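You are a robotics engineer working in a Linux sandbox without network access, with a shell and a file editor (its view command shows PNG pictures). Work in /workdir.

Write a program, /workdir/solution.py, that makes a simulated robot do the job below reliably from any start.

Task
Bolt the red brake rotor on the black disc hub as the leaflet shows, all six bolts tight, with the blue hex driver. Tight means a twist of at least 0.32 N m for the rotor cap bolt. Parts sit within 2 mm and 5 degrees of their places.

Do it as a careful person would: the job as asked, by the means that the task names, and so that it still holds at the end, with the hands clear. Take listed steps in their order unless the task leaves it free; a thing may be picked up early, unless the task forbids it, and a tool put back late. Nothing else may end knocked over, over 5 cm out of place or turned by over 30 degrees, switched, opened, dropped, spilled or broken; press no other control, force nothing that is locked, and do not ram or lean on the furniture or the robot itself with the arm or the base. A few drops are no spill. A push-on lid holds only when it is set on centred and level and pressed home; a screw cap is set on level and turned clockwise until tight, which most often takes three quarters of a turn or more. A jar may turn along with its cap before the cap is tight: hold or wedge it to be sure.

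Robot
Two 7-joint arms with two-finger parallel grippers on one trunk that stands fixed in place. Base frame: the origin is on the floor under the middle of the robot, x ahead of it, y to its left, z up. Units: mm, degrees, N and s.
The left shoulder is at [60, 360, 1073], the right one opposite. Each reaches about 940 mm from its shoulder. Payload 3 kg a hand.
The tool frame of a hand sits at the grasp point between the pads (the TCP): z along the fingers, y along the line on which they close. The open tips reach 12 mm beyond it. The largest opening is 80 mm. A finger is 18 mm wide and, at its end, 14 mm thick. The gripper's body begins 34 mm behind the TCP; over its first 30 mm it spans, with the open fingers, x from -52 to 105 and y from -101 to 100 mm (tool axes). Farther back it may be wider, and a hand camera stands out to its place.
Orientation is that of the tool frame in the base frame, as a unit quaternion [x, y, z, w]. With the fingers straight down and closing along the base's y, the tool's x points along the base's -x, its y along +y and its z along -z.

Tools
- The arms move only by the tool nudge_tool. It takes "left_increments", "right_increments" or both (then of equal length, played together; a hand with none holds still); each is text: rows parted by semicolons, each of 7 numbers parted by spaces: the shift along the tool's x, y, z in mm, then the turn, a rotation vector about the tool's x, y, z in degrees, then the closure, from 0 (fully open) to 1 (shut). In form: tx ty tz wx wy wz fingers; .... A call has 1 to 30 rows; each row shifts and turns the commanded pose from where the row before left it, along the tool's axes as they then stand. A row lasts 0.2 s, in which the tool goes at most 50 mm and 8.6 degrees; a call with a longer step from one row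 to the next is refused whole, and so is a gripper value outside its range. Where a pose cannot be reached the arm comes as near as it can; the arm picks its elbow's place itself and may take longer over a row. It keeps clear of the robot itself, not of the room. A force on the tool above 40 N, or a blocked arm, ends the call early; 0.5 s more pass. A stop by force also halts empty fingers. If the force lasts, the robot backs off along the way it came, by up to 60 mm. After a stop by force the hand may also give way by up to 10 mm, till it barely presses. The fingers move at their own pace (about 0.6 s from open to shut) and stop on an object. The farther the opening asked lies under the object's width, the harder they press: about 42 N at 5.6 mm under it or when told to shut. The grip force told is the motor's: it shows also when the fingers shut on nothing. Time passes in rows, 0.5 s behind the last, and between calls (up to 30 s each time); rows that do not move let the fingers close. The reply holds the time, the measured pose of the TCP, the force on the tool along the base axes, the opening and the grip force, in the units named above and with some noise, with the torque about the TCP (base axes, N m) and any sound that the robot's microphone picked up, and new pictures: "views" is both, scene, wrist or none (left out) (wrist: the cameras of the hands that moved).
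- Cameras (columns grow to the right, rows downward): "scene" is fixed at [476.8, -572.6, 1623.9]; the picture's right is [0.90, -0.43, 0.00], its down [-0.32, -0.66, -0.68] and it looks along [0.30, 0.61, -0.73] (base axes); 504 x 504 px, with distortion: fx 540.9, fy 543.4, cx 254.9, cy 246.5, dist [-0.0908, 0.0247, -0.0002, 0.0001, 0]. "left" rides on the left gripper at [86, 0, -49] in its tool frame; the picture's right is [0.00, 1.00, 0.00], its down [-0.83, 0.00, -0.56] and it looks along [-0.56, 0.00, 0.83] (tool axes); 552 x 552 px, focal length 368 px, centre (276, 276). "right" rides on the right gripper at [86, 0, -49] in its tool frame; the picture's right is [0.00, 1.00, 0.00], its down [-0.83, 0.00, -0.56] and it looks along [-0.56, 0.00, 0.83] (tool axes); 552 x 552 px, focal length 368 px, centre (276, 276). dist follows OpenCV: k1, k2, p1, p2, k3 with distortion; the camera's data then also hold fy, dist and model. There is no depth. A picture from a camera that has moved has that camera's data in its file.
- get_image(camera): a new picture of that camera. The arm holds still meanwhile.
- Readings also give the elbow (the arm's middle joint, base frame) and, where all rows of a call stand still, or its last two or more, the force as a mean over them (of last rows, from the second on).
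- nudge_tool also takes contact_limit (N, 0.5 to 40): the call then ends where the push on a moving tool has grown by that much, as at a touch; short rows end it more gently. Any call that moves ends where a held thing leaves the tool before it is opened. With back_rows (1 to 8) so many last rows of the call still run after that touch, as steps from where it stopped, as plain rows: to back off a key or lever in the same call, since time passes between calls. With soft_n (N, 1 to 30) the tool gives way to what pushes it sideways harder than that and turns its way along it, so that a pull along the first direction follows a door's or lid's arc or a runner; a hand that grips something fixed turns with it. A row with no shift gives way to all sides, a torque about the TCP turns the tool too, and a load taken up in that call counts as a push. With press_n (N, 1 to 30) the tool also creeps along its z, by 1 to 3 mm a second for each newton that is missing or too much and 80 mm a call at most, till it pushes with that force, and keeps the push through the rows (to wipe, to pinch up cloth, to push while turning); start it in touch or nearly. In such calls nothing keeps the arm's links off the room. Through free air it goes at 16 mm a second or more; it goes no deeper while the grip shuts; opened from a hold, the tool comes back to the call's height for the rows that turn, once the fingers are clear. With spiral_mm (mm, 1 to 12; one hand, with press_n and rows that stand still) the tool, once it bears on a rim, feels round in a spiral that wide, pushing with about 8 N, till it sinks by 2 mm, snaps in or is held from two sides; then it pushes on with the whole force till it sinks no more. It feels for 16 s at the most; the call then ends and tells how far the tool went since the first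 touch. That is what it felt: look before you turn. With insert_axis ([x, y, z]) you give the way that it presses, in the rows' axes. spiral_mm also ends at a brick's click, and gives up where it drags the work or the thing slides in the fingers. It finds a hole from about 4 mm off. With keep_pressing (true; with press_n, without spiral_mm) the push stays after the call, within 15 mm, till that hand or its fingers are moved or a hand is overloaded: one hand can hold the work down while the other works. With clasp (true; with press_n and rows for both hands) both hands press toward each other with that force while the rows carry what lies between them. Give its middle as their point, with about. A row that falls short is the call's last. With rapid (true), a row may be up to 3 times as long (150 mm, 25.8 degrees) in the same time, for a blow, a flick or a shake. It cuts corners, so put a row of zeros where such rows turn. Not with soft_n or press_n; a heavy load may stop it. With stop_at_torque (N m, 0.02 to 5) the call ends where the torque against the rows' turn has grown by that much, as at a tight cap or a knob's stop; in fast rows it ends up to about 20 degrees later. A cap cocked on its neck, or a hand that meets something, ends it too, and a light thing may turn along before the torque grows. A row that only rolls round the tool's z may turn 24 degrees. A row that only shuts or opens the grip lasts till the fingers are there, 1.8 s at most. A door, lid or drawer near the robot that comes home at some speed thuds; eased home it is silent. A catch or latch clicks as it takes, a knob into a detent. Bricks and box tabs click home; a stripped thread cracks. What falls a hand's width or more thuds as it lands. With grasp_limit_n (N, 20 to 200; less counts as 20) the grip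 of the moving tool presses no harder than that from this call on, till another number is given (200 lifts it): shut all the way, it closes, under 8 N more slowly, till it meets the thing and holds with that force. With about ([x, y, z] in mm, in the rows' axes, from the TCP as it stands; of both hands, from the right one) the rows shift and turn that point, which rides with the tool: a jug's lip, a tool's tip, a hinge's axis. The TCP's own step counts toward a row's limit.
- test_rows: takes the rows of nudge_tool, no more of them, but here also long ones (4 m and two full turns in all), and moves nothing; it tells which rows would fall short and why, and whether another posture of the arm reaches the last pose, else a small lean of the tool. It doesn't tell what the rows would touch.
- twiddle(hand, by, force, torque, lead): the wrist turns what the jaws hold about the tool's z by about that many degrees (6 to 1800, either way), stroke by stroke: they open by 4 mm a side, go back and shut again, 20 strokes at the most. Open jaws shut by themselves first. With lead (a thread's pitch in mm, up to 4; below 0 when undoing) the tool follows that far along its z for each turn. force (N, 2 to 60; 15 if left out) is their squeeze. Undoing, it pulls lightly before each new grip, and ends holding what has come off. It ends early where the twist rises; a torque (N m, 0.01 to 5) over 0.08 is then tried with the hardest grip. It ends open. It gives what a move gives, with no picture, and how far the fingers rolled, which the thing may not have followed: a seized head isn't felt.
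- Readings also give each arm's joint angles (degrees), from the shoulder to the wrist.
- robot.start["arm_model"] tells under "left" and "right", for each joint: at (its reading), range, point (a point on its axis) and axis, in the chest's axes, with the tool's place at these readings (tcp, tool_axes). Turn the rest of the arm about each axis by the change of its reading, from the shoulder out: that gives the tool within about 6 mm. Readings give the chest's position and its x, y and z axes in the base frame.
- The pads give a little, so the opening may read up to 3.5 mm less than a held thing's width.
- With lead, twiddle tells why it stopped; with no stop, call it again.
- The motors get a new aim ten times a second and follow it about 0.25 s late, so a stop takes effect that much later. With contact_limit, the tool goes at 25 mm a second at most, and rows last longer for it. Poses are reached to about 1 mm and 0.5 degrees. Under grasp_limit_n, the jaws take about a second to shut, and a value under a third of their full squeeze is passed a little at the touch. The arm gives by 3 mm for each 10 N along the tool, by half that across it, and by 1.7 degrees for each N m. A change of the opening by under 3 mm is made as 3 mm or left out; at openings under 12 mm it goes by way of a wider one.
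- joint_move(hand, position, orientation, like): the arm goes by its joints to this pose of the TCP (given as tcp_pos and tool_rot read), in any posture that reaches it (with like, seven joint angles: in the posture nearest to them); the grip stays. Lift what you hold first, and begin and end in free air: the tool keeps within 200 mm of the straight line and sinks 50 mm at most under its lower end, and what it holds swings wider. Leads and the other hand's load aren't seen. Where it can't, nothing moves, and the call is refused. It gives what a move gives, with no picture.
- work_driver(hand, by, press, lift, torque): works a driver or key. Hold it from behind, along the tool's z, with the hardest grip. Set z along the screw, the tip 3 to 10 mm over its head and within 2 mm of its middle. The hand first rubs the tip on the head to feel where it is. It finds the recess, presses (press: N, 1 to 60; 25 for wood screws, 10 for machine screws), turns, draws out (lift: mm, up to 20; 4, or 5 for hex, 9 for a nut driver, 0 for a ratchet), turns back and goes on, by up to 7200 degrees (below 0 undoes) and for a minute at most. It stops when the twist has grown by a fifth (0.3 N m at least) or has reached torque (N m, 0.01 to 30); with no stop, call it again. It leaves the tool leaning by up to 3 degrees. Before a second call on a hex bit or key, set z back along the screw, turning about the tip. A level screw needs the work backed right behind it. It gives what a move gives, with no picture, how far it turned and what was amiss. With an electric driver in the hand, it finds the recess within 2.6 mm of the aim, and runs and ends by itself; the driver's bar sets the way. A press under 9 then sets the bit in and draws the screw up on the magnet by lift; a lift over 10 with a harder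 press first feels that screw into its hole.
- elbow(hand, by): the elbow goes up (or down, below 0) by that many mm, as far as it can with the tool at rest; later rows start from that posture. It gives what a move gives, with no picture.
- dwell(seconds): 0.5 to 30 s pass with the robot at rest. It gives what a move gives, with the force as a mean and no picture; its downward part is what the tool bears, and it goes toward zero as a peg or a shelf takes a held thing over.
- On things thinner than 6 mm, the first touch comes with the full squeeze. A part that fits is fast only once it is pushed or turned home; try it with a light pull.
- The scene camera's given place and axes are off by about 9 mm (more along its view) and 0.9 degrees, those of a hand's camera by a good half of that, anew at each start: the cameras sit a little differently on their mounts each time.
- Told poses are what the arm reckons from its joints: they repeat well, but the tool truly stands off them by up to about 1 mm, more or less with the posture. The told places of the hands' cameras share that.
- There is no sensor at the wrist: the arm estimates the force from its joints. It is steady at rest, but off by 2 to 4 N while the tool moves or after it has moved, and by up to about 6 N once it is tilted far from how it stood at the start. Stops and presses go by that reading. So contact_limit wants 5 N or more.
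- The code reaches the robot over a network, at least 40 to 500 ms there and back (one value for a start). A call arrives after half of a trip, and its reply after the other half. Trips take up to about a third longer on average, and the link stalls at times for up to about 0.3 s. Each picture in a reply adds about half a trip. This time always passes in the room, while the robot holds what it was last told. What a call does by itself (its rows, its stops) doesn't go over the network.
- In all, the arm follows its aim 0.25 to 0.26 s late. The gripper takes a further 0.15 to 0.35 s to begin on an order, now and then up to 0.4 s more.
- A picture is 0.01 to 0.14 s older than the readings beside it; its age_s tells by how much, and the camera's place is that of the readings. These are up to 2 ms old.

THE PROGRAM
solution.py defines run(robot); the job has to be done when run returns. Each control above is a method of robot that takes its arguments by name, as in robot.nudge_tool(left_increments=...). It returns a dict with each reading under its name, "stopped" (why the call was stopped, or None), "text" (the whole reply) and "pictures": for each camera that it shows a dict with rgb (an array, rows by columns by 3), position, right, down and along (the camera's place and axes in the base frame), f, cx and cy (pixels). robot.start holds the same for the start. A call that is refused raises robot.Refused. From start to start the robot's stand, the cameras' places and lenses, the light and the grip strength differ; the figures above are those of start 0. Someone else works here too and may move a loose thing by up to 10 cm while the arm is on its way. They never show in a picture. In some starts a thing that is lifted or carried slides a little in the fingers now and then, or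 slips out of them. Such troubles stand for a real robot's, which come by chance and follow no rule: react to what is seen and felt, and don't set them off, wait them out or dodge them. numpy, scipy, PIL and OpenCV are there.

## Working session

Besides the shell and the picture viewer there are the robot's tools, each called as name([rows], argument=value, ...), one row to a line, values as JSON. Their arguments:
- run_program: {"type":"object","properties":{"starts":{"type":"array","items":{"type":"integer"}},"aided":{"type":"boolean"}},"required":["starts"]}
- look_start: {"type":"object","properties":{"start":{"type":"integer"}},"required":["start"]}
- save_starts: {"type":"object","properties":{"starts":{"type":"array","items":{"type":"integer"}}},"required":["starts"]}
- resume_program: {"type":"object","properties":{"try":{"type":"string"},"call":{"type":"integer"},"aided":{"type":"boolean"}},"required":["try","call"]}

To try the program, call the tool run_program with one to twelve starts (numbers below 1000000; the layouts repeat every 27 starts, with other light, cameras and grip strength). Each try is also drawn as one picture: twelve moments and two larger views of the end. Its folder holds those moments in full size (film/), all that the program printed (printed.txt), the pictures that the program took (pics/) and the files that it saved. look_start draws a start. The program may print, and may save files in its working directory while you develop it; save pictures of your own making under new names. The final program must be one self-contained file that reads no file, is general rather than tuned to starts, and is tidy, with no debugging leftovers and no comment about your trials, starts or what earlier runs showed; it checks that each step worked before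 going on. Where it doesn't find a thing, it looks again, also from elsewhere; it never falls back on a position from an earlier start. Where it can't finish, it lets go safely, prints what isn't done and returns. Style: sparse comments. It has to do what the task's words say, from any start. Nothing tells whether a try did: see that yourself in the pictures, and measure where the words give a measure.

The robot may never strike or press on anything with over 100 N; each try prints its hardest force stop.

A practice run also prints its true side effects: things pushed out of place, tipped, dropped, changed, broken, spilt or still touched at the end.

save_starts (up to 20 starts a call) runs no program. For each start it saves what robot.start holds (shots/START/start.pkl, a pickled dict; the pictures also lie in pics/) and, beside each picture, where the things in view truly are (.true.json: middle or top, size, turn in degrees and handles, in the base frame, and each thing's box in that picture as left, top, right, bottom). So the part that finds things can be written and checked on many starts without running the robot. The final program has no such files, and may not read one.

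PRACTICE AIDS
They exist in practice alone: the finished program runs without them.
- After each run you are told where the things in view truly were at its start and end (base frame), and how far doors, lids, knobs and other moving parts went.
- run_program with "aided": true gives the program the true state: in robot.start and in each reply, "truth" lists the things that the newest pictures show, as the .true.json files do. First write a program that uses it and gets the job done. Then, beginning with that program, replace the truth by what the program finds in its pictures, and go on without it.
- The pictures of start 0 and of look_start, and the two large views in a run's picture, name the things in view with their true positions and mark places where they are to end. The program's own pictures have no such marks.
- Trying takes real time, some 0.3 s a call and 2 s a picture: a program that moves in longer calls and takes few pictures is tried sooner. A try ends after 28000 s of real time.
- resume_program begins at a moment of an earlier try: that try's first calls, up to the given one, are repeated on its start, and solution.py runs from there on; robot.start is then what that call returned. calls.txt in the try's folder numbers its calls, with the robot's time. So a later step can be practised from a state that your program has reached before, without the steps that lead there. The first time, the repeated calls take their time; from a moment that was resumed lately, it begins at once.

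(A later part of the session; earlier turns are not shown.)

```bash
cd /workdir; for r in 028 029 030; do echo == $r; tail -32 runs/${r}_start104/solution.py | grep -v base64 | cut -c1-200 | sed -n '/^def run/,$p'; cat runs/${r}_start104/printed.txt | cut -c1-150; done
```

```text
== 028
def run(robot):
    robot = Spy(robot)
    job = restored(robot, _state)
    arm, hub = job.right, job.at['hub']
    def truth():
        for c in ('right',):
          for t in robot.get_image(camera=c)['truth']:
            if 'hub' in t['name']: print('   hub', t['centre'], t['yaw'], t['tilt'], t['foot_top_z'])
    def say(what):
        r = STATE['reply']
        print(what, 'e', arm.pose.p - arm.aim.p, 'f', r['right_ft_force'], 'w', arm.width, 'g', r['right_grasp_force'], r['stopped'], r['right_joint angles'])
    yaw = arm.yaw_at(hub.p, 0)
    R = hand_pose(hub.p, yaw, 40).R
    grip = Pose(hub.p + polar(-7, yaw, -19.8) - R @ vec(-9, 0, -4.75), R)
    print(arm.spare(grip))
    arm.open(80)
    arm.travel(grip @ Pose(vec(z=-45)), hold=2); say('back')
    arm.look()
    print(arm.touch(grip, 3, 6)); say('at'); truth()
    for w in (60, 52, 46):
        arm.open(w); say(w)
    truth()
    for z in (3, 6, 9, 12, 16, 20):
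        arm.go(grip.moved(UP * z), mm=2, hold=3); say(z)
    truth()
    arm.closure = 1; arm.go(hold=2); say('shut'); truth()
    arm.go(grip.moved(vec(-125, 0, 20)), mm=8, hold=3); say('carried'); truth()
    arm.go(grip.moved(vec(-125, 0, 0)), mm=2, hold=3); say('down'); truth()
    arm.open(80); truth()
    arm.go(arm.aim @ Pose(vec(z=-45)), mm=10); truth()
74.51235397768653
back e [-0.04 -0.01  0.34] f [-3.1, -0.1, 0.6] w 80.0 g 0.0 None [19.2, 42.3, 3.4, 92.9, -11.0, 5.0, 8.6]
False
at e [-0.11  0.51  0.51] f [-1.4, -0.8, 0.1] w 80.0 g 0.0 None [19.6, 50.9, 3.3, 82.8, -10.7, 6.4, 8.0]
   hub [835.0, -30.0, 877.0] -90.0 0 [809.0, 945.0]
60 e [-0.11  0.51  0.11] f [-1.1, -1.1, 0.2] w 60.0 g 0.0 None [19.6, 50.9, 3.3, 82.8, -10.7, 6.4, 8.1]
52 e [-0.11 -0.39  0.21] f [-2.9, -2.0, 1.1] w 55.2 g 17.8 None [19.5, 50.9, 3.4, 82.9, -10.7, 6.4, 7.9]
46 e [-0.51 -0.59  0.21] f [-2.4, -2.5, 0.6] w 55.0 g 22.0 None [19.4, 50.8, 3.5, 83.0, -10.7, 6.3, 7.9]
   hub [835.0, -30.0, 877.0] -90.0 0 [809.0, 945.0]
3 e [-1.11 -0.69 -2.49] f [-6.6, -3.9, -2.8] w 54.8 g 22.0 None [19.4, 50.7, 3.5, 83.2, -10.7, 6.5, 7.9]
6 e [-1.31 -0.89 -5.39] f [-8.0, -3.9, -7.0] w 54.5 g 21.6 None [19.3, 50.6, 3.6, 83.1, -10.6, 6.8, 7.8]
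9 e [-0.91 -0.99 -7.99] f [-4.9, -2.5, -10.5] w 54.5 g 22.3 None [19.1, 50.6, 3.9, 83.0, -10.6, 7.3, 7.6]
12 e [ 1.39  0.21 -6.49] f [-1.9, -2.5, -17.1] w 54.5 g 21.7 None [19.2, 50.5, 3.8, 82.5, -10.6, 7.6, 7.7]
16 e [-0.11  0.01  0.01] f [-1.9, -2.2, -20.5] w 54.5 g 21.4 None [19.2, 49.1, 3.9, 83.4, -10.5, 8.1, 7.7]
20 e [ 0.39 -0.19 -0.29] f [-2.0, -2.6, -19.7] w 54.5 g 20.9 None [19.1, 48.8, 4.0, 83.4, -10.5, 8.4, 7.6]
   hub [834.0, -31.0, 895.0] -90.0 6 [819.0, 971.0]
shut e [ 0.39 -0.19 -0.29] f [-2.0, -2.6, -19.7] w 54.5 g 21.2 None [19.1, 48.8, 4.0, 83.4, -10.5, 8.4, 7.6]
   hub [834.0, -31.0, 895.0] -90.0 6 [819.0, 971.0]
carried e [0.89 1.31 0.01] f [-1.9, -2.4, -19.7] w 54.5 g 21.5 None [32.8, 32.2, -7.8, 113.9, -11.2, -5.8, 16.3]
   hub [709.0, -29.0, 895.0] -90.0 7 [819.0, 972.0]
down e [-1.11  0.21  7.91] f [-9.1, -6.1, -3.9] w 54.5 g 21.1 None [33.0, 33.7, -8.1, 114.3, -11.0, -8.3, 16.5]
   hub [708.0, -30.0, 884.0] -90.0 5 [809.0, 958.0]
   hub [701.0, -33.0, 877.0] -90.0 0 [809.0, 945.0]
   hub [701.0, -33.0, 877.0] -90.0 0 [809.0, 945.0]
== 029
def run(robot):
    _run(Spy(robot))
Job = lambda robot: restored(robot, _state)

def run(robot):
    robot = Spy(robot)
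    job = restored(robot, _state)
    arm, hub = job.right, job.at['hub']
    def truth():
        for t in robot.get_image(camera='right')['truth']:
            if 'hub' in t['name']: print('   hub', t['centre'], t['yaw'], t['tilt'], t['foot_top_z'])
    yaw = arm.yaw_at(hub.p, 0)
    first = True
    for pitch, s, gap in ((40, 7, -4), (40, 7, -1), (40, 7, 1.5), (40, 7, 3.5), (40, 7, 6), (40, 3, 1.5), (40, 12, 1.5), (40, 12, 4), (40, 12, 7), (50, 7, 1.5), (50, 7, 4), (50, 7, 7), (50, 12, 10), (
        R = hand_pose(hub.p, yaw, pitch).R
        grip = Pose(hub.p + polar(-s, yaw, -18.3 - gap) - R @ vec(-9, 0, -4.75), R)
        arm.open(70)
        (arm.travel if first else arm.go)(grip @ Pose(vec(z=-15)), hold=1); first = False
        stopped = arm.touch(grip, 1.5, 6)
        short = grip.inverse()(arm.pose.p)
        arm.open(36); arm.go(hold=1)
        r = STATE['reply']
        print((pitch, s, gap), stopped, 'short', short, 'w', arm.width, 'chord %.1f' % (2 * np.sqrt(29 ** 2 - s ** 2)), 'f', r['right_ft_force'], 'g', r['right_grasp_force'])
        arm.open(70)
        arm.go(grip @ Pose(vec(z=-15)))
    truth()
(40, 7, -4) False short [ 0.09 -0.03 -0.35] w 56.8 chord 56.3 f [-2.6, -3.2, -0.8] g 23.4
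(40, 7, -1) False short [-0.17 -0.03 -0.66] w 55.8 chord 56.3 f [-2.6, -2.6, 0.9] g 22.4
(40, 7, 1.5) False short [-0.13 -0.23  0.1 ] w 55.0 chord 56.3 f [-4.2, -3.4, 2.5] g 22.8
Traceback (most recent call last):
  File "solution.py", line 1231, in run
    arm.open(36); arm.go(hold=1)
    ~~~~~~~~^^^^
  File "solution.py", line 576, in open
    self.go(hold=1)
    ~~~~~~~^^^^^^^^
  File "solution.py", line 540, in go
    if self.send(rows, **options):
       ~~~~~~~~~^^^^^^^^^^^^^^^^^
  File "solution.py", line 1150, in send
    return _send(self, rows, **options)
  File "solution.py", line 524, in send
    raise Trouble(f'the {self.side} hand was {stop}')
<run_path>.Trouble: the right hand was stopped in row 1 (right hand): the held thing left the tool; the commanded pose is now the measured one
== 030
def run(robot):
    _run(Spy(robot))
Job = lambda robot: restored(robot, _state)

def run(robot):
    robot = Spy(robot)
    job = restored(robot, _state)
    arm, hub = job.right, job.at['hub']
    def truth():
        for t in robot.get_image(camera='right')['truth']:
            if 'hub' in t['name']: print('   hub', t['centre'], t['yaw'], t['tilt'], t['foot_top_z'])
    yaw = arm.yaw_at(hub.p, 0)
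    first = True
    for pitch, s, gap in ((40, 7, 2.5), (40, 7, 3.5), (40, 7, 6), (40, 3, 1.5), (40, 12, 1.5), (40, 12, 4), (40, 12, 7), (50, 7, 1.5), (50, 7, 4), (50, 7, 7), (50, 12, 10), (30, 7, 1.5), (30, 7, 4)):
        R = hand_pose(hub.p, yaw, pitch).R
        grip = Pose(hub.p + polar(-s, yaw, -18.3 - gap) - R @ vec(-9, 0, -4.75), R)
        arm.open(70)
        (arm.travel if first else arm.go)(grip @ Pose(vec(z=-15)), hold=1); first = False
        stopped = arm.touch(grip, 1.5, 6)
        short = grip.inverse()(arm.pose.p)
        try:
            arm.open(36)
        except Trouble: print('left', arm.width)
        arm.go(hold=1)
        r = STATE['reply']
        print((pitch, s, gap), stopped, 'short', short, 'w', arm.width, 'chord %.1f' % (2 * np.sqrt(29 ** 2 - s ** 2)), 'f', r['right_ft_force'], 'g', r['right_grasp_force'])
        arm.open(70)
        arm.go(grip @ Pose(vec(z=-15)))
    truth()
(40, 7, 2.5) False short [ 0.05  0.02 -0.19] w 54.5 chord 56.3 f [-3.5, -0.9, -0.5] g 23.7
(40, 7, 3.5) False short [-0.76 -0.54 -0.68] w 54.5 chord 56.3 f [-7.2, -2.4, 2.6] g 22.8
left 36.0
(40, 7, 6) True short [-0.57 -0.04 -2.67] w 36.0 chord 56.3 f [-3.0, -2.5, 1.4] g 0.0
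(40, 3, 1.5) True short [-0.5  -0.26 -1.68] w 56.5 chord 57.7 f [-3.1, -1.6, 2.8] g 23.1
(40, 12, 1.5) False short [1.37 0.54 0.54] w 35.8 chord 52.8 f [-5.5, -3.2, -1.5] g 0.5
(40, 12, 4) False short [1.59 0.88 0.35] w 35.8 chord 52.8 f [-0.7, -0.9, 1.1] g 0.0
(40, 12, 7) False short [1.09 0.09 0.25] w 35.8 chord 52.8 f [-3.7, -1.9, -0.1] g 0.1
(50, 7, 1.5) False short [1.21 0.42 0.37] w 54.2 chord 56.3 f [-2.7, -4.8, -0.2] g 22.6
(50, 7, 4) True short [ 0.97 -0.35 -0.12] w 36.5 chord 56.3 f [-1.3, -2.6, -0.5] g 0.8
(50, 7, 7) True short [ 0.08  0.8  -1.08] w 35.5 chord 56.3 f [-2.3, -2.1, -0.2] g 0.6
(50, 12, 10) False short [ 0.08 -0.57  0.01] w 35.5 chord 52.8 f [-2.3, -2.6, 0.6] g 0.1
(30, 7, 1.5) False short [-0.22 -0.68  0.12] w 55.0 chord 56.3 f [-3.3, 1.0, -0.6] g 23.0
Traceback (most recent call last):
  File "solution.py", line 1229, in run
    stopped = arm.touch(grip, 1.5, 6)
  File "solution.py", line 572, in touch
    return self.go(goal, mm=mm, contact_limit=limit)
           ~~~~~~~^^^^^^^^^^^^^^^^^^^^^^^^^^^^^^^^^^
  File "solution.py", line 540, in go
    if self.send(rows, **options):
       ~~~~~~~~~^^^^^^^^^^^^^^^^^
  File "solution.py", line 1150, in send
    return _send(self, rows, **options)
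  File "solution.py", line 524, in send
    raise Trouble(f'the {self.side} hand was {stop}')
<run_path>.Trouble: the right hand was stopped in row 10 (right hand): the force on the tool passed its limit at 40 N (the readings are from after the
```

```bash
cd /workdir; python3 - <<'E'
import cv2,numpy as np,glob
fs=['054','057','059','062','066']
ims=[cv2.imread(f'runs/031_start104/pics/{f}_right.png') for f in ['042','057','059','062']]
cv2.imwrite('v/a.png',np.vstack([np.hstack(ims[:2]),np.hstack(ims[2:])]))
E
cat runs/031_start104/pics/062_right.json | head -c 600
```

```text
{"position": [660.1, -79.3, 880.3], "right": [-0.3836, 0.9234, 0.0028], "down": [0.2439, 0.0983, 0.9649], "along": [0.8907, 0.3708, -0.263], "f": 367.5, "cx": 276.0, "cy": 276.0, "age_s": 0.026}
```

View /workdir/v/a.png

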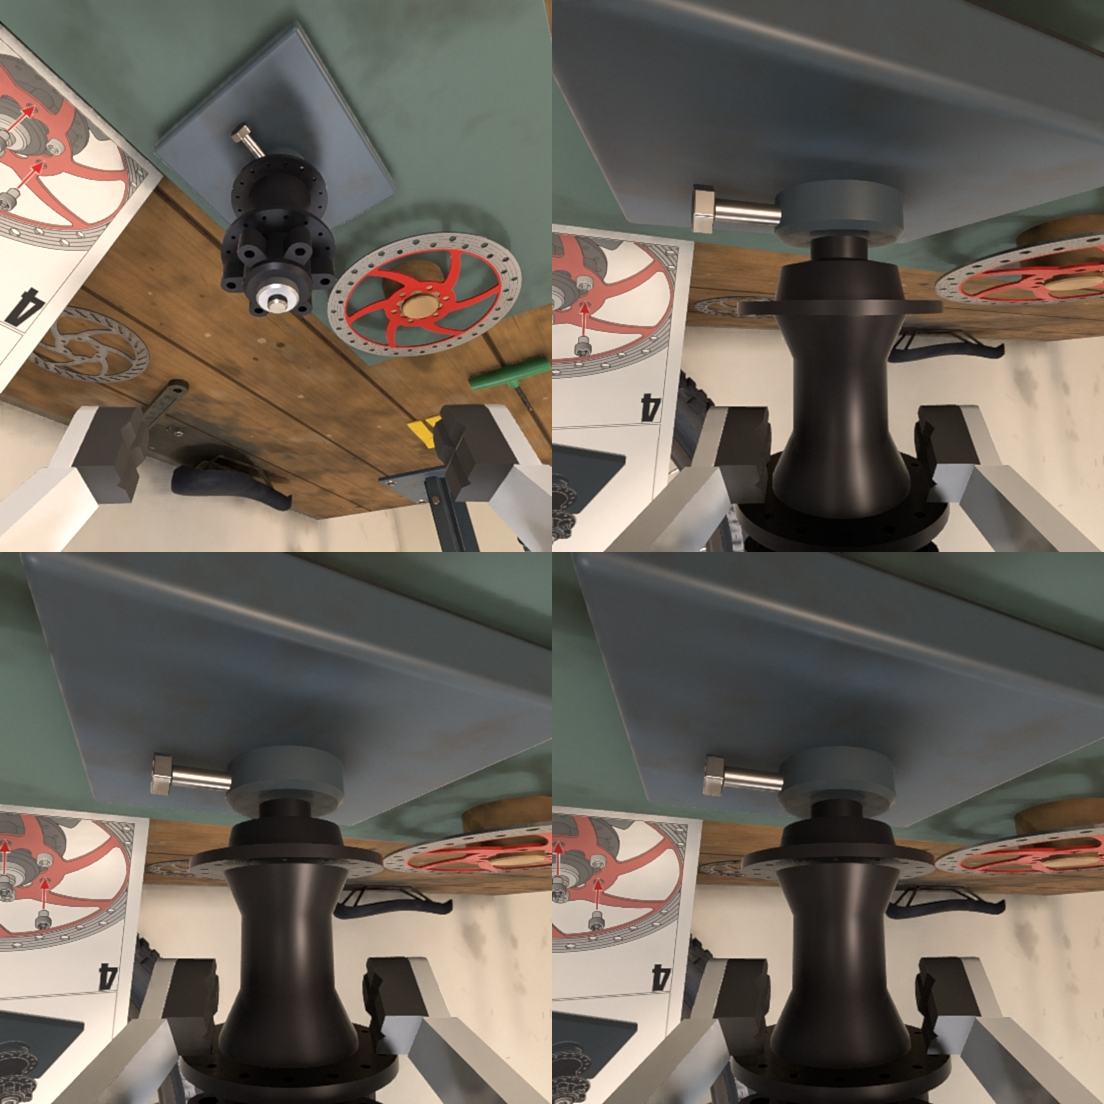

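View /workdir/runs/031_start104/film.png

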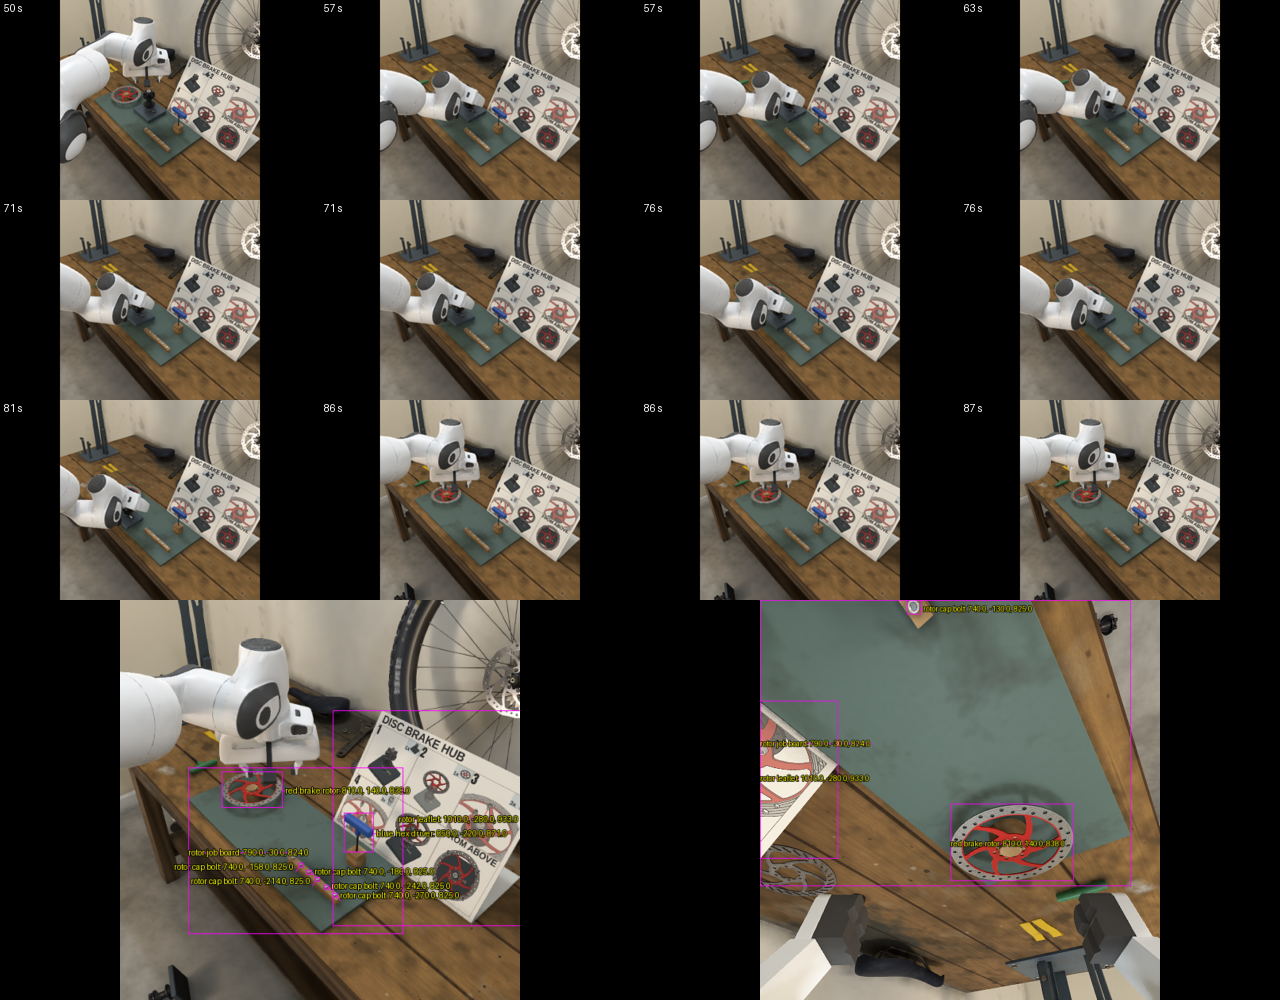

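View /workdir/runs/031_start104/pics/066_right.png

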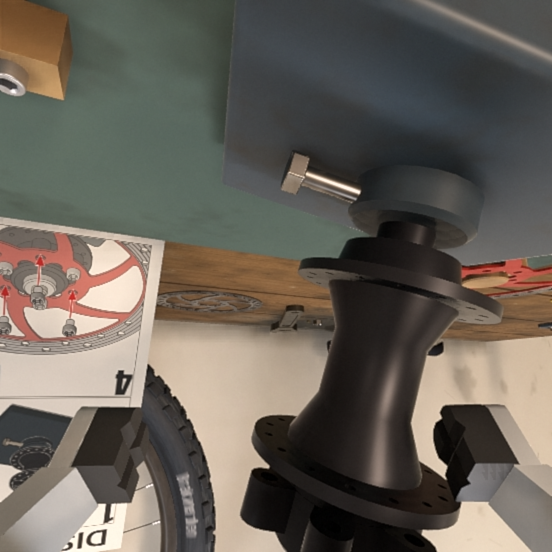

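```bash
cd /workdir; grep -n -B22 -A22 '#####' runs/025_start106/trace.txt | cut -c1-200 | sed -n 1,110p
```

```text
146-  98  202.9     r go 3 <701.85 -24.18 951.80 y-93.56 t0.11> e [ 0.41  0.13 -2.48] f [3.90 1.10 -8.50] tw 0.15 w 6.40 g 40.90  
147-  99  204.2     r go 3 <701.25 -24.58 951.80 y-94.13 t0.26> e [-0.19 -0.27 -2.48] f [3.60 1.60 -9.20] tw 0.18 w 6.40 g 40.60  
148- 100  207.5     r go 13 <701.75 -24.78 951.70 y-94.13 t0.26> e [ 0.31 -0.47  4.92] f [2.00 0.80 1.60] tw 0.16 w 6.00 g 41.40  
149- 100  207.5 depth 1.08 [ 0.31 -0.47 -1.08] <-2.28 -0.27 8.00 y-93.76 t0.00>
150- 101  209.6     r go 7 <700.95 -24.78 952.00 y-94.13 t0.16> e [-0.49 -0.47 -3.78] f [2.80 0.50 -12.30] tw 0.10 w 6.00 g 41.10  
151- 102  209.6     look 30 e [-0.5  -0.44 -3.68] [-0.05  0.18 -0.3 ] bias [0.64 0.23 0.06]
152- 102  209.6         TRUE red brake rotor [702.00 -1.00 932.00] -91.00 0 [930.00 933.00]
153- 102  209.6         TRUE rotor cap bolt [701.00 -23.00 936.00] -4.00 0 [929.00 942.00]
154- 102  209.6         TRUE black disc hub [702.00 -1.00 877.00] -91.00 0 [809.00 946.00]
155- 102  209.6 seen rotor <702.57 -0.55 932.21 y29.47 t0.00> 0.47 moved [-0.64 -0.45  0.44] tried 0
156- 102  209.6 seen bolt <701.14 -22.61 944.10 y-0.30 t0.19> 0.93 moved [-0.2 -0.1  0. ] tried 0
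157- 103  211.2     r go 3 <700.54 -24.67 952.26 y-94.13 t0.32> e [-0.42  0.59 -2.46] f [2.70 1.70 -12.30] tw 0.05 w 6.00 g 41.00  
158- 104  212.5     r go 3 <700.24 -24.77 952.36 y-93.56 t0.11> e [-0.72  0.49 -2.36] f [3.40 1.40 -14.10] tw 0.06 w 6.00 g 41.40  
159- 105  213.8     r go 3 <700.44 -25.17 952.36 y-93.49 t0.00> e [-0.52  0.09 -2.36] f [2.90 1.90 -15.50] tw 0.14 w 6.00 g 41.20  
160- 106  216.8     r go 11 <701.34 -25.57 952.06 y-93.56 t0.26> e [ 0.38 -0.31  4.84] f [3.00 2.00 -6.30] tw 0.13 w 6.00 g 41.00  
161- 106  216.8 depth 1.16 [ 0.38 -0.31 -1.16] <-2.16 -0.07 8.00 y-93.76 t0.00>
162- 107  218.9     r go 7 <701.54 -26.37 957.56 y-93.81 t0.16> e [ 0.58 -1.11  1.34] f [-0.50 -0.80 -21.20] tw -0.06 w 6.00 g 41.00  
163- 108  218.9     look 31 e [ 0.5  -0.67  1.51] [-0.13 -0.27 -0.25] bias [0.6  0.45 0.14]
164- 108  218.9         TRUE red brake rotor [703.00 -3.00 935.00] -91.00 4 [929.00 942.00]
165- 108  218.9         TRUE rotor cap bolt [701.00 -25.00 941.00] -4.00 4 [934.00 948.00]
166- 108  218.9         TRUE black disc hub [703.00 -7.00 881.00] -91.00 4 [809.00 954.00]
167- 108  218.9 seen rotor <702.71 -0.17 933.06 y29.77 t0.00> 0.11 moved [0.14 0.38 0.85] tried 0
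168: 108  218.9 ##### TROUBLE the rotor is not where it should be
169- 108  218.9 ===== trouble
170- 109  218.9         NOW red brake rotor [703.00 -3.00 935.00] -91.00 4 [929.00 942.00]
171- 109  218.9         NOW rotor cap bolt [701.00 -25.00 941.00] -4.00 4 [934.00 948.00]
172- 109  218.9         NOW black disc hub [703.00 -7.00 881.00] -91.00 4 [809.00 954.00]
173- 109  218.9         NOW blue hex driver [850.00 -220.00 871.00] -90.00 0 [809.00 933.00]
174- 110  218.9         NOW red brake rotor [703.00 -3.00 935.00] -91.00 4 [929.00 942.00]
175- 110  218.9         NOW rotor cap bolt [701.00 -25.00 941.00] -4.00 4 [934.00 948.00]
176- 110  218.9         NOW black disc hub [703.00 -7.00 881.00] -91.00 4 [809.00 954.00]
177- 110  218.9         NOW blue hex driver [850.00 -220.00 871.00] -90.00 0 [809.00 933.00]
178- 111  220.7     l go 1 <400.22 399.14 1150.89 y180.00 t0.00> e [ 0.7 -0.1  0. ] f [-0.50 -0.20 -0.60] tw 0.10 w 27.60 g 0.00  
179- 112  221.6     l go 1 <400.22 400.14 1150.19 y180.00 t0.00> e [0.22 0.14 0.19] f [-0.50 0.50 -0.60] tw 0.07 w 27.60 g 0.10  
180- 113  223.0     r go 13 <682.60 -49.15 996.44 y-99.08 t0.36> e [0. 0. 0.] f [0.70 -1.00 -1.40] tw 0.15 w 0.00 g 30.40 stopped in row 2 (right hand): the held thing left the tool; the commanded pos
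181: 113  223.0 ##### TROUBLE the bolt is not in the fingers
182- 113  223.0 ===== trouble
183- 114  223.0         NOW red brake rotor [702.00 -14.00 931.00] -91.00 0 [930.00 932.00]
184- 114  223.0         NOW rotor cap bolt [701.00 -36.00 936.00] -4.00 0 [929.00 942.00]
185- 114  223.0         NOW black disc hub [702.00 -14.00 877.00] -91.00 0 [809.00 945.00]
186- 114  223.0         NOW blue hex driver [850.00 -220.00 871.00] -90.00 0 [809.00 933.00]
187- 115  223.0         NOW red brake rotor [702.00 -14.00 931.00] -91.00 0 [930.00 932.00]
188- 115  223.0         NOW rotor cap bolt [701.00 -36.00 936.00] -4.00 0 [929.00 942.00]
189- 115  223.0         NOW black disc hub [702.00 -14.00 877.00] -91.00 0 [809.00 945.00]
190- 115  223.0         NOW blue hex driver [850.00 -220.00 871.00] -90.00 0 [809.00 933.00]
191- 116  224.4     l go 1 <400.22 400.24 1150.19 y180.00 t0.00> e [0.  0.1 0. ] f [1.80 -0.20 -0.60] tw -0.02 w 27.60 g 0.00  
192- 117  225.3     l go 1 <400.22 400.24 1150.19 y180.00 t0.00> e [0.22 0.24 0.19] f [1.80 -0.10 -0.60] tw -0.03 w 27.60 g 0.10  
193- 118  226.6     r go 1 <682.60 -49.15 996.44 y-99.08 t0.26> e [0. 0. 0.] f [0.30 -0.90 -1.10] tw 0.13 w 14.00 g 0.10  
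194- 119  229.5     r go 11 <399.60 -399.85 1149.54 y-179.89 t0.16> e [-0.4   0.15 -0.46] f [0.10 -1.50 -1.60] tw 0.23 w 14.00 g 0.10  
195- 120  232.4     r go 11 <584.00 -41.75 1195.14 y-160.77 t0.11> e [ 0.37  0.45 -0.25] f [0.00 -2.30 0.40] tw 0.12 w 14.00 g 0.00  
196- 121  232.4     look 32 e [ 0.64  0.06 -0.15] [-0.05 -0.18  0.02] bias [0.73 0.25 0.19]
197- 121  232.4         TRUE red brake rotor [702.00 -14.00 931.00] -91.00 0 [930.00 932.00]
198- 121  232.4         TRUE rotor cap bolt [701.00 -36.00 936.00] -4.00 0 [929.00 942.00]
199- 121  232.4         TRUE black disc hub [702.00 -14.00 877.00] -91.00 0 [809.00 945.00]
200- 122  234.9     r go 7 <665.53 -44.95 1030.59 y-141.98 t14.89> e [-0.77  0.04 -0.58] f [0.10 -1.40 -0.50] tw 0.06 w 14.00 g 0.00  
201- 123  234.9     look 33 e [-0.81  0.09 -0.17] [-0.18 -0.05 -0.2 ] bias [0.71 0.28 0.39]
202- 124  238.0     r go 11 <686.41 -3.72 1040.59 y148.20 t0.47> e [-0.05  0.57  0.35] f [0.90 -2.20 -1.50] tw 0.05 w 14.00 g 0.10  
203- 125  238.0     look 34 e [0.13 0.33 0.11] [-0.06  0.31  0.12] bias [0.8  0.16 0.27]
--
328- 193  354.4     r go 12 <685.34 2.92 953.34 y145.45 t0.00> e [0. 0. 0.] f [-6.60 -2.40 -3.40] tw 0.08 w 6.00 g 41.20 stopped in row 6 (right hand): the force on the tool changed by as much as was 
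329- 193  354.4 depth 0.05 [-1.08  1.03 -0.05] <-2.45 0.11 7.19 y145.51 t0.00>
330- 194  355.9     r go 4 <687.04 2.52 954.14 y145.56 t0.23> e [ 0.62  0.63 -2.25] f [-5.30 1.90 -7.70] tw 0.10 w 6.00 g 41.20  
331- 195  355.9     look 53 e [ 0.28  0.84 -2.19] [0.04 0.06 0.09] bias [0.57 0.23 0.27]
332- 195  355.9         TRUE red brake rotor [707.00 -12.00 933.00] -93.00 2 [930.00 936.00]
333- 195  355.9         TRUE rotor cap bolt [689.00 0.00 938.00] -65.00 2 [931.00 944.00]
334- 195  355.9         TRUE rotor cap bolt [727.00 -3.00 937.00] 111.00 2 [930.00 943.00]
335- 195  355.9         TRUE rotor cap bolt [706.00 -34.00 937.00] -4.00 2 [931.00 944.00]
336- 195  355.9         TRUE black disc hub [706.00 -12.00 879.00] -91.00 2 [809.00 949.00]
337- 195  355.9 seen rotor <707.72 -11.71 934.03 y27.68 t0.00> 0.40 moved [1.78 0.1  0.83] tried 0
338- 195  355.9 seen bolt <688.65 1.65 947.01 y0.09 t0.07> 0.80 moved [-0.13  0.2   0.  ] tried 0
339- 196  357.5     r go 3 <688.47 2.53 955.37 y145.45 t0.11> e [ 0.32 -0.07 -0.35] f [-6.60 0.80 -6.90] tw 0.03 w 6.00 g 40.90  
340- 197  359.6     r go 13 <686.17 2.53 953.97 y145.45 t0.23> e [0. 0. 0.] f [-7.00 -2.30 -6.10] tw 0.06 w 6.00 g 41.60 stopped in row 7 (right hand): the force on the tool changed by as much as was 
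341- 197  359.6 depth 0.25 [-1.98 -0.07 -0.25] <-2.23 0.20 7.19 y145.51 t0.00>
342- 198  361.1     r go 4 <688.97 2.83 955.17 y145.45 t0.36> e [ 0.82  0.23 -2.05] f [-5.90 -2.70 -7.70] tw 0.10 w 6.00 g 40.50  
343- 199  361.1     look 54 e [ 1.21  0.23 -2.07] [-0.1   0.27  0.01] bias [0.77 0.23 0.26]
344- 199  361.1         TRUE red brake rotor [710.00 -12.00 934.00] -93.00 2 [929.00 938.00]
345- 199  361.1         TRUE rotor cap bolt [691.00 0.00 939.00] -65.00 2 [932.00 945.00]
346- 199  361.1         TRUE rotor cap bolt [729.00 -3.00 937.00] 111.00 2 [930.00 944.00]
347- 199  361.1         TRUE rotor cap bolt [708.00 -34.00 938.00] -4.00 2 [931.00 945.00]
348- 199  361.1         TRUE black disc hub [707.00 -12.00 879.00] -91.00 2 [809.00 950.00]
349- 199  361.1 seen rotor <708.56 -11.81 934.15 y27.29 t0.00> 0.19 moved [ 0.84 -0.1   0.12] tried 0
350: 199  361.1 ##### TROUBLE the rotor is not where it should be
351- 199  361.1 ===== trouble
352- 200  361.1         NOW red brake rotor [710.00 -12.00 934.00] -93.00 2 [929.00 938.00]
353- 200  361.1         NOW rotor cap bolt [691.00 0.00 939.00] -65.00 2 [932.00 945.00]
354- 200  361.1         NOW rotor cap bolt [729.00 -2.00 937.00] 111.00 2 [930.00 944.00]
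355- 200  361.1         NOW rotor cap bolt [708.00 -34.00 938.00] -4.00 2 [931.00 945.00]
356- 200  361.1         NOW black disc hub [707.00 -12.00 879.00] -91.00 2 [809.00 950.00]
357- 200  361.1         NOW blue hex driver [850.00 -220.00 871.00] -90.00 0 [809.00 933.00]
358- 201  361.1         NOW red brake rotor [710.00 -12.00 934.00] -93.00 2 [929.00 938.00]
359- 201  361.1         NOW rotor cap bolt [691.00 0.00 939.00] -65.00 2 [932.00 945.00]
360- 201  361.1         NOW rotor cap bolt [729.00 -2.00 937.00] 111.00 2 [930.00 944.00]
361- 201  361.1         NOW rotor cap bolt [708.00 -34.00 938.00] -4.00 2 [931.00 945.00]
362- 201  361.1         NOW black disc hub [707.00 -12.00 879.00] -91.00 2 [809.00 950.00]
363- 201  361.1         NOW blue hex driver [850.00 -220.00 871.00] -90.00 0 [809.00 933.00]
364- 202  362.9     l go 1 <400.12 399.84 1150.39 y180.00 t0.00> e [-0.1 -0.4  0.2] f [0.40 1.20 0.10] tw 0.00 w 27.60 g 0.10  
365- 203  363.7     l go 1 <400.12 399.84 1150.29 y180.00 t0.00> e [ 0.12 -0.16  0.29] f [0.40 1.20 0.00] tw 0.02 w 27.60 g 0.00  
366- 204  365.2     r go 13 <660.47 -38.47 1001.16 y149.04 t0.47> e [0. 0. 0.] f [0.40 -1.30 -0.50] tw 0.21 w 0.00 g 31.50 stopped in row 3 (right hand): the held thing left the tool; the commanded po
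367: 204  365.2 ##### TROUBLE the bolt is not in the fingers
368- 204  365.2 ===== trouble
369- 205  365.2         NOW red brake rotor [704.00 -12.00 931.00] -91.00 0 [930.00 932.00]
370- 205  365.2         NOW rotor cap bolt [685.00 0.00 936.00] -65.00 0 [929.00 942.00]
371- 205  365.2         NOW rotor cap bolt [723.00 -2.00 936.00] 112.00 0 [929.00 942.00]
372- 205  365.2         NOW rotor cap bolt [702.00 -34.00 936.00] -4.00 0 [929.00 942.00]
373- 205  365.2         NOW black disc hub [703.00 -12.00 877.00] -91.00 0 [809.00 945.00]
374- 205  365.2         NOW blue hex driver [850.00 -220.00 871.00] -90.00 0 [809.00 933.00]
375- 206  365.2         NOW red brake rotor [704.00 -12.00 931.00] -91.00 0 [930.00 932.00]
376- 206  365.2         NOW rotor cap bolt [685.00 0.00 936.00] -65.00 0 [929.00 942.00]
377- 206  365.2         NOW rotor cap bolt [723.00 -2.00 936.00] 112.00 0 [929.00 942.00]
378- 206  365.2         NOW rotor cap bolt [702.00 -34.00 936.00] -4.00 0 [929.00 942.00]
```

```bash
cd /workdir; sed -n '118,146p;308,329p' runs/025_start106/trace.txt | cut -c1-180; grep -h ' depth ' runs/025_*/trace.txt | awk '{print $4}' | sort -n | tr '\n' ' '
```

```text
  81  172.2 plan 0 -3.50 44.80
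  82  174.4     r go 1 <722.93 4.35 1039.47 y19.11 t0.26> e [ 0.07 -0.27 -0.29] f [0.70 -0.80 -1.70] tw 0.08 w 14.00 g 0.20  
  83  180.5     r go 27 <737.93 -271.65 856.37 y-149.98 t0.11> e [ 0.27 -0.03  0.54] f [-0.10 -1.90 -1.20] tw 0.10 w 14.00 g 0.10  
  84  180.5     look 27 e [ 0.14 -0.15  0.91] [ 0.05 -0.08  0.09] bias [0.66 0.19 0.25]
  84  180.5 seen rack <740.31 -200.07 827.02 y-0.01 t0.00> 0.84 moved [-0.42 -0.19  0.  ] tried 0
  84  180.5 seen bolt <740.44 -269.89 832.02 y0.00 t0.00> 0.95 moved [0.14 0.18 0.  ] tried 0
  85  182.3     r go 4 <737.46 -271.41 842.65 y-149.87 t0.11> e [ 0.05  0.22 -0.17] f [-0.30 -2.20 -1.10] tw 0.17 w 14.00 g 0.10  
  86  184.8     r go 10 <737.66 -271.11 839.65 y-149.98 t0.11> e [0. 0. 0.] f [0.10 -1.70 -0.70] tw 0.29 w 14.00 g 0.00 stopped in row 9 (right hand): the force on the tool changed
  86  184.8 felt [ 0.25  0.52 -0.17]
  87  185.7     r go 1 <737.76 -271.11 839.65 y-149.98 t0.11> e [ 0.1  0.  -0.8] f [0.20 -1.80 -0.80] tw 0.28 w 14.00 g 0.00  
  88  186.9     r go 1 <737.66 -271.31 840.65 y-149.98 t0.11> e [ 0.  -0.2  0.2] f [0.30 -1.30 -1.10] tw 0.27 w 7.20 g 40.60  
  89  187.9     r go 1 <737.66 -271.31 840.65 y-149.98 t0.11> e [ 0.  -0.2  0.2] f [0.40 -1.20 -1.10] tw 0.28 w 7.20 g 41.10  
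  90  189.6     r go 5 <737.36 -271.31 853.05 y-149.98 t0.16> e [-0.3 -0.2 -0.4] f [-0.40 -1.50 -2.10] tw 0.01 w 7.20 g 41.20  
  90  189.6 ===== take_bolt
  91  193.7     r go 17 <701.36 -25.81 956.75 y-93.89 t0.23> e [-1.12 -0.49 -0.25] f [0.80 -1.60 -0.50] tw 0.18 w 7.20 g 40.90  
  92  193.7     look 28 e [-0.99 -0.16 -0.33] [-0.22  0.12 -0.16] bias [0.73 0.35 0.21]
  92  193.7         TRUE rotor cap bolt [701.00 -23.00 942.00] -34.00 0 [935.00 948.00]
  92  193.7 seen rotor <703.91 0.02 931.77 y29.31 t0.00> 0.60 moved [-0.22  0.28 -0.23] tried 0
  92  193.7 seen bolt <701.86 -23.27 948.65 y-0.16 t0.25> 0.95 moved [ 0.17 -0.86  0.  ] tried 0
  93  195.4     r go 3 <702.53 -24.05 954.51 y-93.97 t0.23> e [0.42 0.14 0.23] f [0.50 -0.80 -0.40] tw 0.13 w 7.20 g 40.50  
  94  196.7     r go 3 <701.93 -23.85 954.31 y-93.56 t0.11> e [-0.18  0.34  0.03] f [0.30 -2.70 -0.90] tw 0.09 w 7.20 g 41.00  
  95  199.6     r go 13 <702.33 -23.75 951.71 y-93.56 t0.11> e [0. 0. 0.] f [0.60 -1.40 -1.20] tw 0.16 w 6.40 g 41.10 stopped in row 11 (right hand): the force on the tool changed 
  95  199.6 depth 1.07 [ 0.22  0.44 -1.07] <-2.27 -0.23 8.00 y-93.76 t0.00>
  96  201.2     r go 5 <701.83 -23.85 951.91 y-93.56 t0.11> e [-0.28  0.34 -3.87] f [3.90 1.50 -8.60] tw 0.15 w 6.40 g 41.00  
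  97  201.2     look 29 e [-0.44  0.08 -4.27] [ 0.06 -0.03  0.2 ] bias [0.65 0.22 0.  ]
  97  201.2         TRUE rotor cap bolt [701.00 -23.00 936.00] -2.00 0 [929.00 942.00]
  97  201.2 seen rotor <703.21 -0.10 931.78 y29.47 t0.00> 0.56 moved [-0.7  -0.12  0.01] tried 0
  97  201.2 seen bolt <702.08 -21.85 943.50 y0.20 t0.07> 0.86 moved [0.04 0.   0.  ] tried 0
  98  202.9     r go 3 <701.85 -24.18 951.80 y-93.56 t0.11> e [ 0.41  0.13 -2.48] f [3.90 1.10 -8.50] tw 0.15 w 6.40 g 40.90  
 185  342.8         TRUE rotor cap bolt [723.00 -3.00 936.00] 112.00 0 [929.00 942.00]
 185  342.8         TRUE rotor cap bolt [702.00 -34.00 936.00] -4.00 0 [929.00 943.00]
 185  342.8         TRUE black disc hub [703.00 -12.00 878.00] -91.00 0 [809.00 946.00]
 185  342.8 seen rotor <704.36 -12.09 932.28 y27.57 t0.00> 0.62 moved [0.99 0.09 0.29] tried 0
 185  342.8 seen bolt <685.15 0.78 945.27 y0.06 t0.19> 0.73 moved [-0.25 -0.24  0.  ] tried 0
 186  344.5     r go 3 <683.93 2.47 953.12 y145.45 t0.16> e [ 0.3  -0.13 -0.85] f [-4.10 -4.40 -7.00] tw 0.11 w 6.00 g 41.30  
 187  346.8     r go 13 <682.73 2.67 952.22 y145.45 t0.16> e [0. 0. 0.] f [-7.20 -4.70 -2.70] tw 0.13 w 6.00 g 41.40 stopped in row 8 (right hand): the force on the tool changed by
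 187  346.8 depth 0.25 [-0.9   0.07 -0.25] <-2.80 -0.01 7.19 y145.51 t0.00>
 188  348.2     r go 4 <684.73 2.97 953.32 y145.56 t0.11> e [ 1.1   0.37 -2.15] f [-4.30 -2.10 -8.10] tw 0.10 w 6.00 g 40.50  
 189  348.2     look 52 e [ 1.11  0.09 -2.11] [-0.   -0.13  0.07] bias [0.74 0.12 0.24]
 189  348.2         TRUE red brake rotor [705.00 -12.00 932.00] -93.00 1 [930.00 935.00]
 189  348.2         TRUE rotor cap bolt [687.00 0.00 937.00] -64.00 1 [930.00 943.00]
 189  348.2         TRUE rotor cap bolt [725.00 -2.00 936.00] 111.00 1 [930.00 943.00]
 189  348.2         TRUE rotor cap bolt [704.00 -34.00 937.00] -4.00 1 [930.00 943.00]
 189  348.2         TRUE black disc hub [704.00 -12.00 878.00] -91.00 1 [809.00 947.00]
 189  348.2 seen rotor <705.94 -11.81 933.19 y27.59 t0.00> 0.45 moved [1.58 0.28 0.91] tried 0
 189  348.2 seen bolt <686.85 1.39 946.17 y0.07 t0.13> 0.92 moved [-0.22  0.3   0.  ] tried 0
 190  349.9     r go 3 <687.14 2.62 954.34 y145.56 t0.34> e [ 0.72  0.73 -0.55] f [-5.80 -2.00 -5.40] tw 0.08 w 6.00 g 41.40  
 191  351.2     r go 3 <686.44 2.62 954.14 y145.70 t0.23> e [ 0.02  0.73 -0.75] f [-5.00 -0.60 -5.70] tw 0.14 w 6.00 g 41.00  
 192  352.5     r go 3 <686.54 2.62 954.14 y145.45 t0.16> e [ 0.12  0.73 -0.75] f [-4.40 1.00 -6.80] tw 0.11 w 6.00 g 41.30  
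 193  354.4     r go 12 <685.34 2.92 953.34 y145.45 t0.00> e [0. 0. 0.] f [-6.60 -2.40 -3.40] tw 0.08 w 6.00 g 41.20 stopped in row 6 (right hand): the force on the tool changed by
 193  354.4 depth 0.05 [-1.08  1.03 -0.05] <-2.45 0.11 7.19 y145.51 t0.00>
-1.35 -1.00 0.05 0.10 0.24 0.25 0.25 0.47 0.96 0.96 1.06 1.07 1.08 1.16 1.65 1.67 1.71 1.75 1.84 1.87 1.88 1.90 1.93 1.93 1.93 1.94 1.96 1.98 1.99 1.99 2.00 2.02 2.03 2.05 2.06 2.08 2.09 2.12 2.16 2.18 2.19 2.19 2.23 2.24 2.26 2.28 2.29 2.31 2.34 2.39 2.40 2.42 2.42 2.43 2.43 2.44 2.48 2.56 2.57 2.66 2.70 2.76 
```

```bash
cd /workdir; grep -n -m1 -B42 -A8 '#####' runs/025_start105/trace.txt | cut -c1-180; echo; grep -n '#####' runs/025_start106/trace.txt
```

```text
483- 306  625.3     r go 21 <693.77 -138.93 855.50 y150.20 t0.16> e [-0.47 -0.66  0.21] f [0.20 1.80 -0.80] tw 0.04 w 14.00 g 0.10  
484- 307  625.3     look 47 e [-0.47 -0.7   0.23] [ 0.   -0.01  0.22] bias [ 0.97 -0.45  0.11]
485- 307  625.3 seen rack <691.20 -150.23 826.48 y0.12 t0.00> 0.87 moved [-0.02  0.3   0.  ] tried 0
486- 307  625.3 seen bolt <691.23 -136.26 831.48 y0.00 t0.00> 0.75 moved [ 0.07 -0.03  0.  ] tried 0
487- 308  626.8     r go 4 <694.07 -138.25 842.51 y150.20 t0.16> e [-0.19 -0.24  0.22] f [0.00 2.20 0.30] tw 0.12 w 14.00 g 0.10  
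488- 309  629.3     r go 10 <694.17 -138.25 839.71 y150.20 t0.11> e [0. 0. 0.] f [-0.60 2.80 0.10] tw 0.14 w 14.00 g 0.80 stopped in row 10 (right hand): the force on the tool chan
489- 309  629.3 felt [-0.09 -0.24  0.42]
490- 310  630.0     r go 1 <694.17 -138.45 840.51 y150.20 t0.11> e [ 0.  -0.2  0. ] f [-0.90 2.90 -0.90] tw 0.11 w 14.00 g 0.10  
491- 311  631.0     r go 1 <694.17 -138.45 840.41 y150.20 t0.16> e [ 0.  -0.2 -0.1] f [-0.40 3.00 -0.60] tw 0.10 w 7.30 g 25.20  
492- 312  631.8     r go 1 <694.17 -138.45 840.41 y150.20 t0.16> e [ 0.  -0.2 -0.1] f [-0.70 3.00 -0.90] tw 0.10 w 7.30 g 25.20  
493- 313  633.3     r go 5 <694.47 -137.75 853.51 y150.20 t0.11> e [0.3 0.5 0. ] f [-1.70 1.50 -0.70] tw -0.11 w 7.30 g 25.00  
494- 313  633.3 ===== take_bolt
495- 314  638.5     r go 23 <662.17 73.55 956.21 y-93.81 t0.26> e [ 0.85  0.19 -0.85] f [-0.20 2.00 -0.60] tw 0.28 w 7.30 g 24.90  
496- 315  638.5     look 48 e [ 0.76  0.56 -0.82] [-0.11 -0.18 -0.36] bias [ 0.93 -0.27  0.13]
497- 315  638.5         TRUE rotor cap bolt [661.00 71.00 941.00] 26.00 0 [935.00 948.00]
498- 315  638.5 seen rotor <660.37 48.71 931.78 y-30.42 t0.00> 0.48 moved [ 0.56  0.92 -0.57] tried 0
499- 315  638.5 seen bolt <661.78 69.38 948.54 y-0.36 t0.21> 0.71 moved [-0.1  -0.91  0.  ] tried 0
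500- 316  639.8     r go 3 <662.83 75.33 953.83 y-93.32 t0.11> e [ 0.84  0.14 -0.16] f [-1.00 1.30 -0.70] tw 0.04 w 7.30 g 25.50  
501- 317  641.0     r go 3 <662.83 75.43 953.83 y-93.32 t0.11> e [ 0.84  0.24 -0.16] f [-1.20 1.30 -0.60] tw 0.05 w 7.30 g 24.90  
502- 318  642.1     r go 3 <662.03 75.53 953.73 y-93.32 t0.11> e [ 0.04  0.34 -0.26] f [-0.80 1.50 -0.70] tw 0.09 w 7.30 g 25.00  
503- 319  643.8     r go 13 <661.93 75.23 951.43 y-93.32 t0.11> e [0. 0. 0.] f [-1.50 0.80 -1.10] tw 0.11 w 7.30 g 25.10 stopped in row 5 (right hand): the force on the tool change
504- 319  643.8 depth 1.06 [-0.06  0.04 -1.06] <4.53 0.04 7.71 y-93.40 t0.00>
505- 320  645.3     r go 5 <661.63 75.13 955.73 y-93.32 t0.34> e [-0.36 -0.06  0.24] f [-0.60 0.60 -1.10] tw -0.08 w 7.30 g 25.10  
506- 321  645.3     look 49 e [-0.4   0.09  0.2 ] [0.14 0.26 0.13] bias [ 0.91 -0.19  0.11]
507- 321  645.3         TRUE rotor cap bolt [660.00 71.00 941.00] -30.00 0 [934.00 947.00]
508- 321  645.3         TRUE rotor cap bolt [640.00 61.00 931.00] -107.00 0 [924.00 937.00]
509- 321  645.3 seen rotor <660.20 49.09 931.82 y-30.89 t0.00> 0.49 moved [-0.17  0.39  0.04] tried 0
510- 321  645.3 seen bolt <661.27 70.35 947.97 y0.13 t0.29> 0.65 moved [ 0.01 -0.43  0.  ] tried 0
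511- 322  646.7     r go 3 <662.01 76.11 954.41 y-93.32 t0.36> e [0.02 0.11 0.38] f [-0.80 0.10 -0.90] tw 0.04 w 7.30 g 24.90  
512- 323  648.8     r go 13 <661.41 75.41 950.41 y-93.32 t0.41> e [0. 0. 0.] f [-3.20 -1.40 1.30] tw 0.10 w 6.90 g 24.40 stopped in row 8 (right hand): the force on the tool change
513- 323  648.8 depth 2.12 [-0.58 -0.59 -2.12] <4.96 0.00 7.71 y-93.40 t0.00>
514- 324  650.5     r go 1 <661.81 76.31 950.41 y-93.81 t0.16> e [0.4 0.9 0. ] f [-1.00 0.70 -0.10] tw 0.22 w 13.90 g 0.00  
515- 325  652.3     r go 6 <661.71 76.61 972.51 y-93.81 t0.16> e [0.3 1.2 0.1] f [-0.30 0.40 -0.80] tw -0.05 w 13.90 g 0.20  
516- 325  652.3 ===== start_bolt
517- 326  653.4     r go 3 <663.01 76.91 971.31 y-93.81 t0.16> e [ 1.02  0.91 -0.22] f [0.50 1.10 -0.30] tw -0.03 w 13.90 g 0.00  
518- 327  653.4     look 50 e [ 0.91  0.65 -0.21] [-0.19 -0.03 -0.38] bias [ 0.85 -0.32  0.11]
519- 327  653.4         TRUE rotor cap bolt [660.00 71.00 936.00] -57.00 0 [929.00 942.00]
520- 327  653.4         TRUE rotor cap bolt [640.00 61.00 931.00] -108.00 0 [924.00 937.00]
521- 327  653.4         TRUE rotor cap bolt [678.00 59.00 931.00] 113.00 0 [924.00 937.00]
522- 327  653.4         TRUE black disc hub [659.00 49.00 877.00] -91.00 0 [809.00 945.00]
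523- 327  653.4 seen rotor <659.96 49.20 931.79 y-30.95 t0.00> 0.54 moved [-0.24  0.11 -0.02] tried 0
524- 327  653.4 seen bolt <660.64 70.82 941.79 y0.00 t0.00> 0.35 moved [-0.83 -0.33  0.  ] tried 0
525: 327  653.4 ##### TROUBLE the bolt is not where it should be
526- 327  653.4 ===== trouble
527- 328  653.4         NOW red brake rotor [659.00 49.00 931.00] -91.00 0 [930.00 932.00]
528- 328  653.4         NOW rotor cap bolt [660.00 71.00 936.00] -57.00 0 [929.00 942.00]
529- 328  653.4         NOW rotor cap bolt [640.00 61.00 931.00] -108.00 0 [924.00 937.00]
530- 328  653.4         NOW rotor cap bolt [678.00 59.00 931.00] 113.00 0 [924.00 937.00]
531- 328  653.4         NOW rotor cap bolt [657.00 27.00 931.00] -45.00 0 [924.00 937.00]
532- 328  653.4         NOW black disc hub [659.00 49.00 877.00] -91.00 0 [809.00 945.00]
533- 328  653.4         NOW blue hex driver [800.00 -170.00 871.00] -90.00 0 [809.00 933.00]

168: 108  218.9 ##### TROUBLE the rotor is not where it should be
181: 113  223.0 ##### TROUBLE the bolt is not in the fingers
350: 199  361.1 ##### TROUBLE the rotor is not where it should be
367: 204  365.2 ##### TROUBLE the bolt is not in the fingers
686: 402  826.8 ##### TROUBLE the bolt is not where it should be
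741: 434  881.4 ##### TROUBLE the bolt is not where it should be
```

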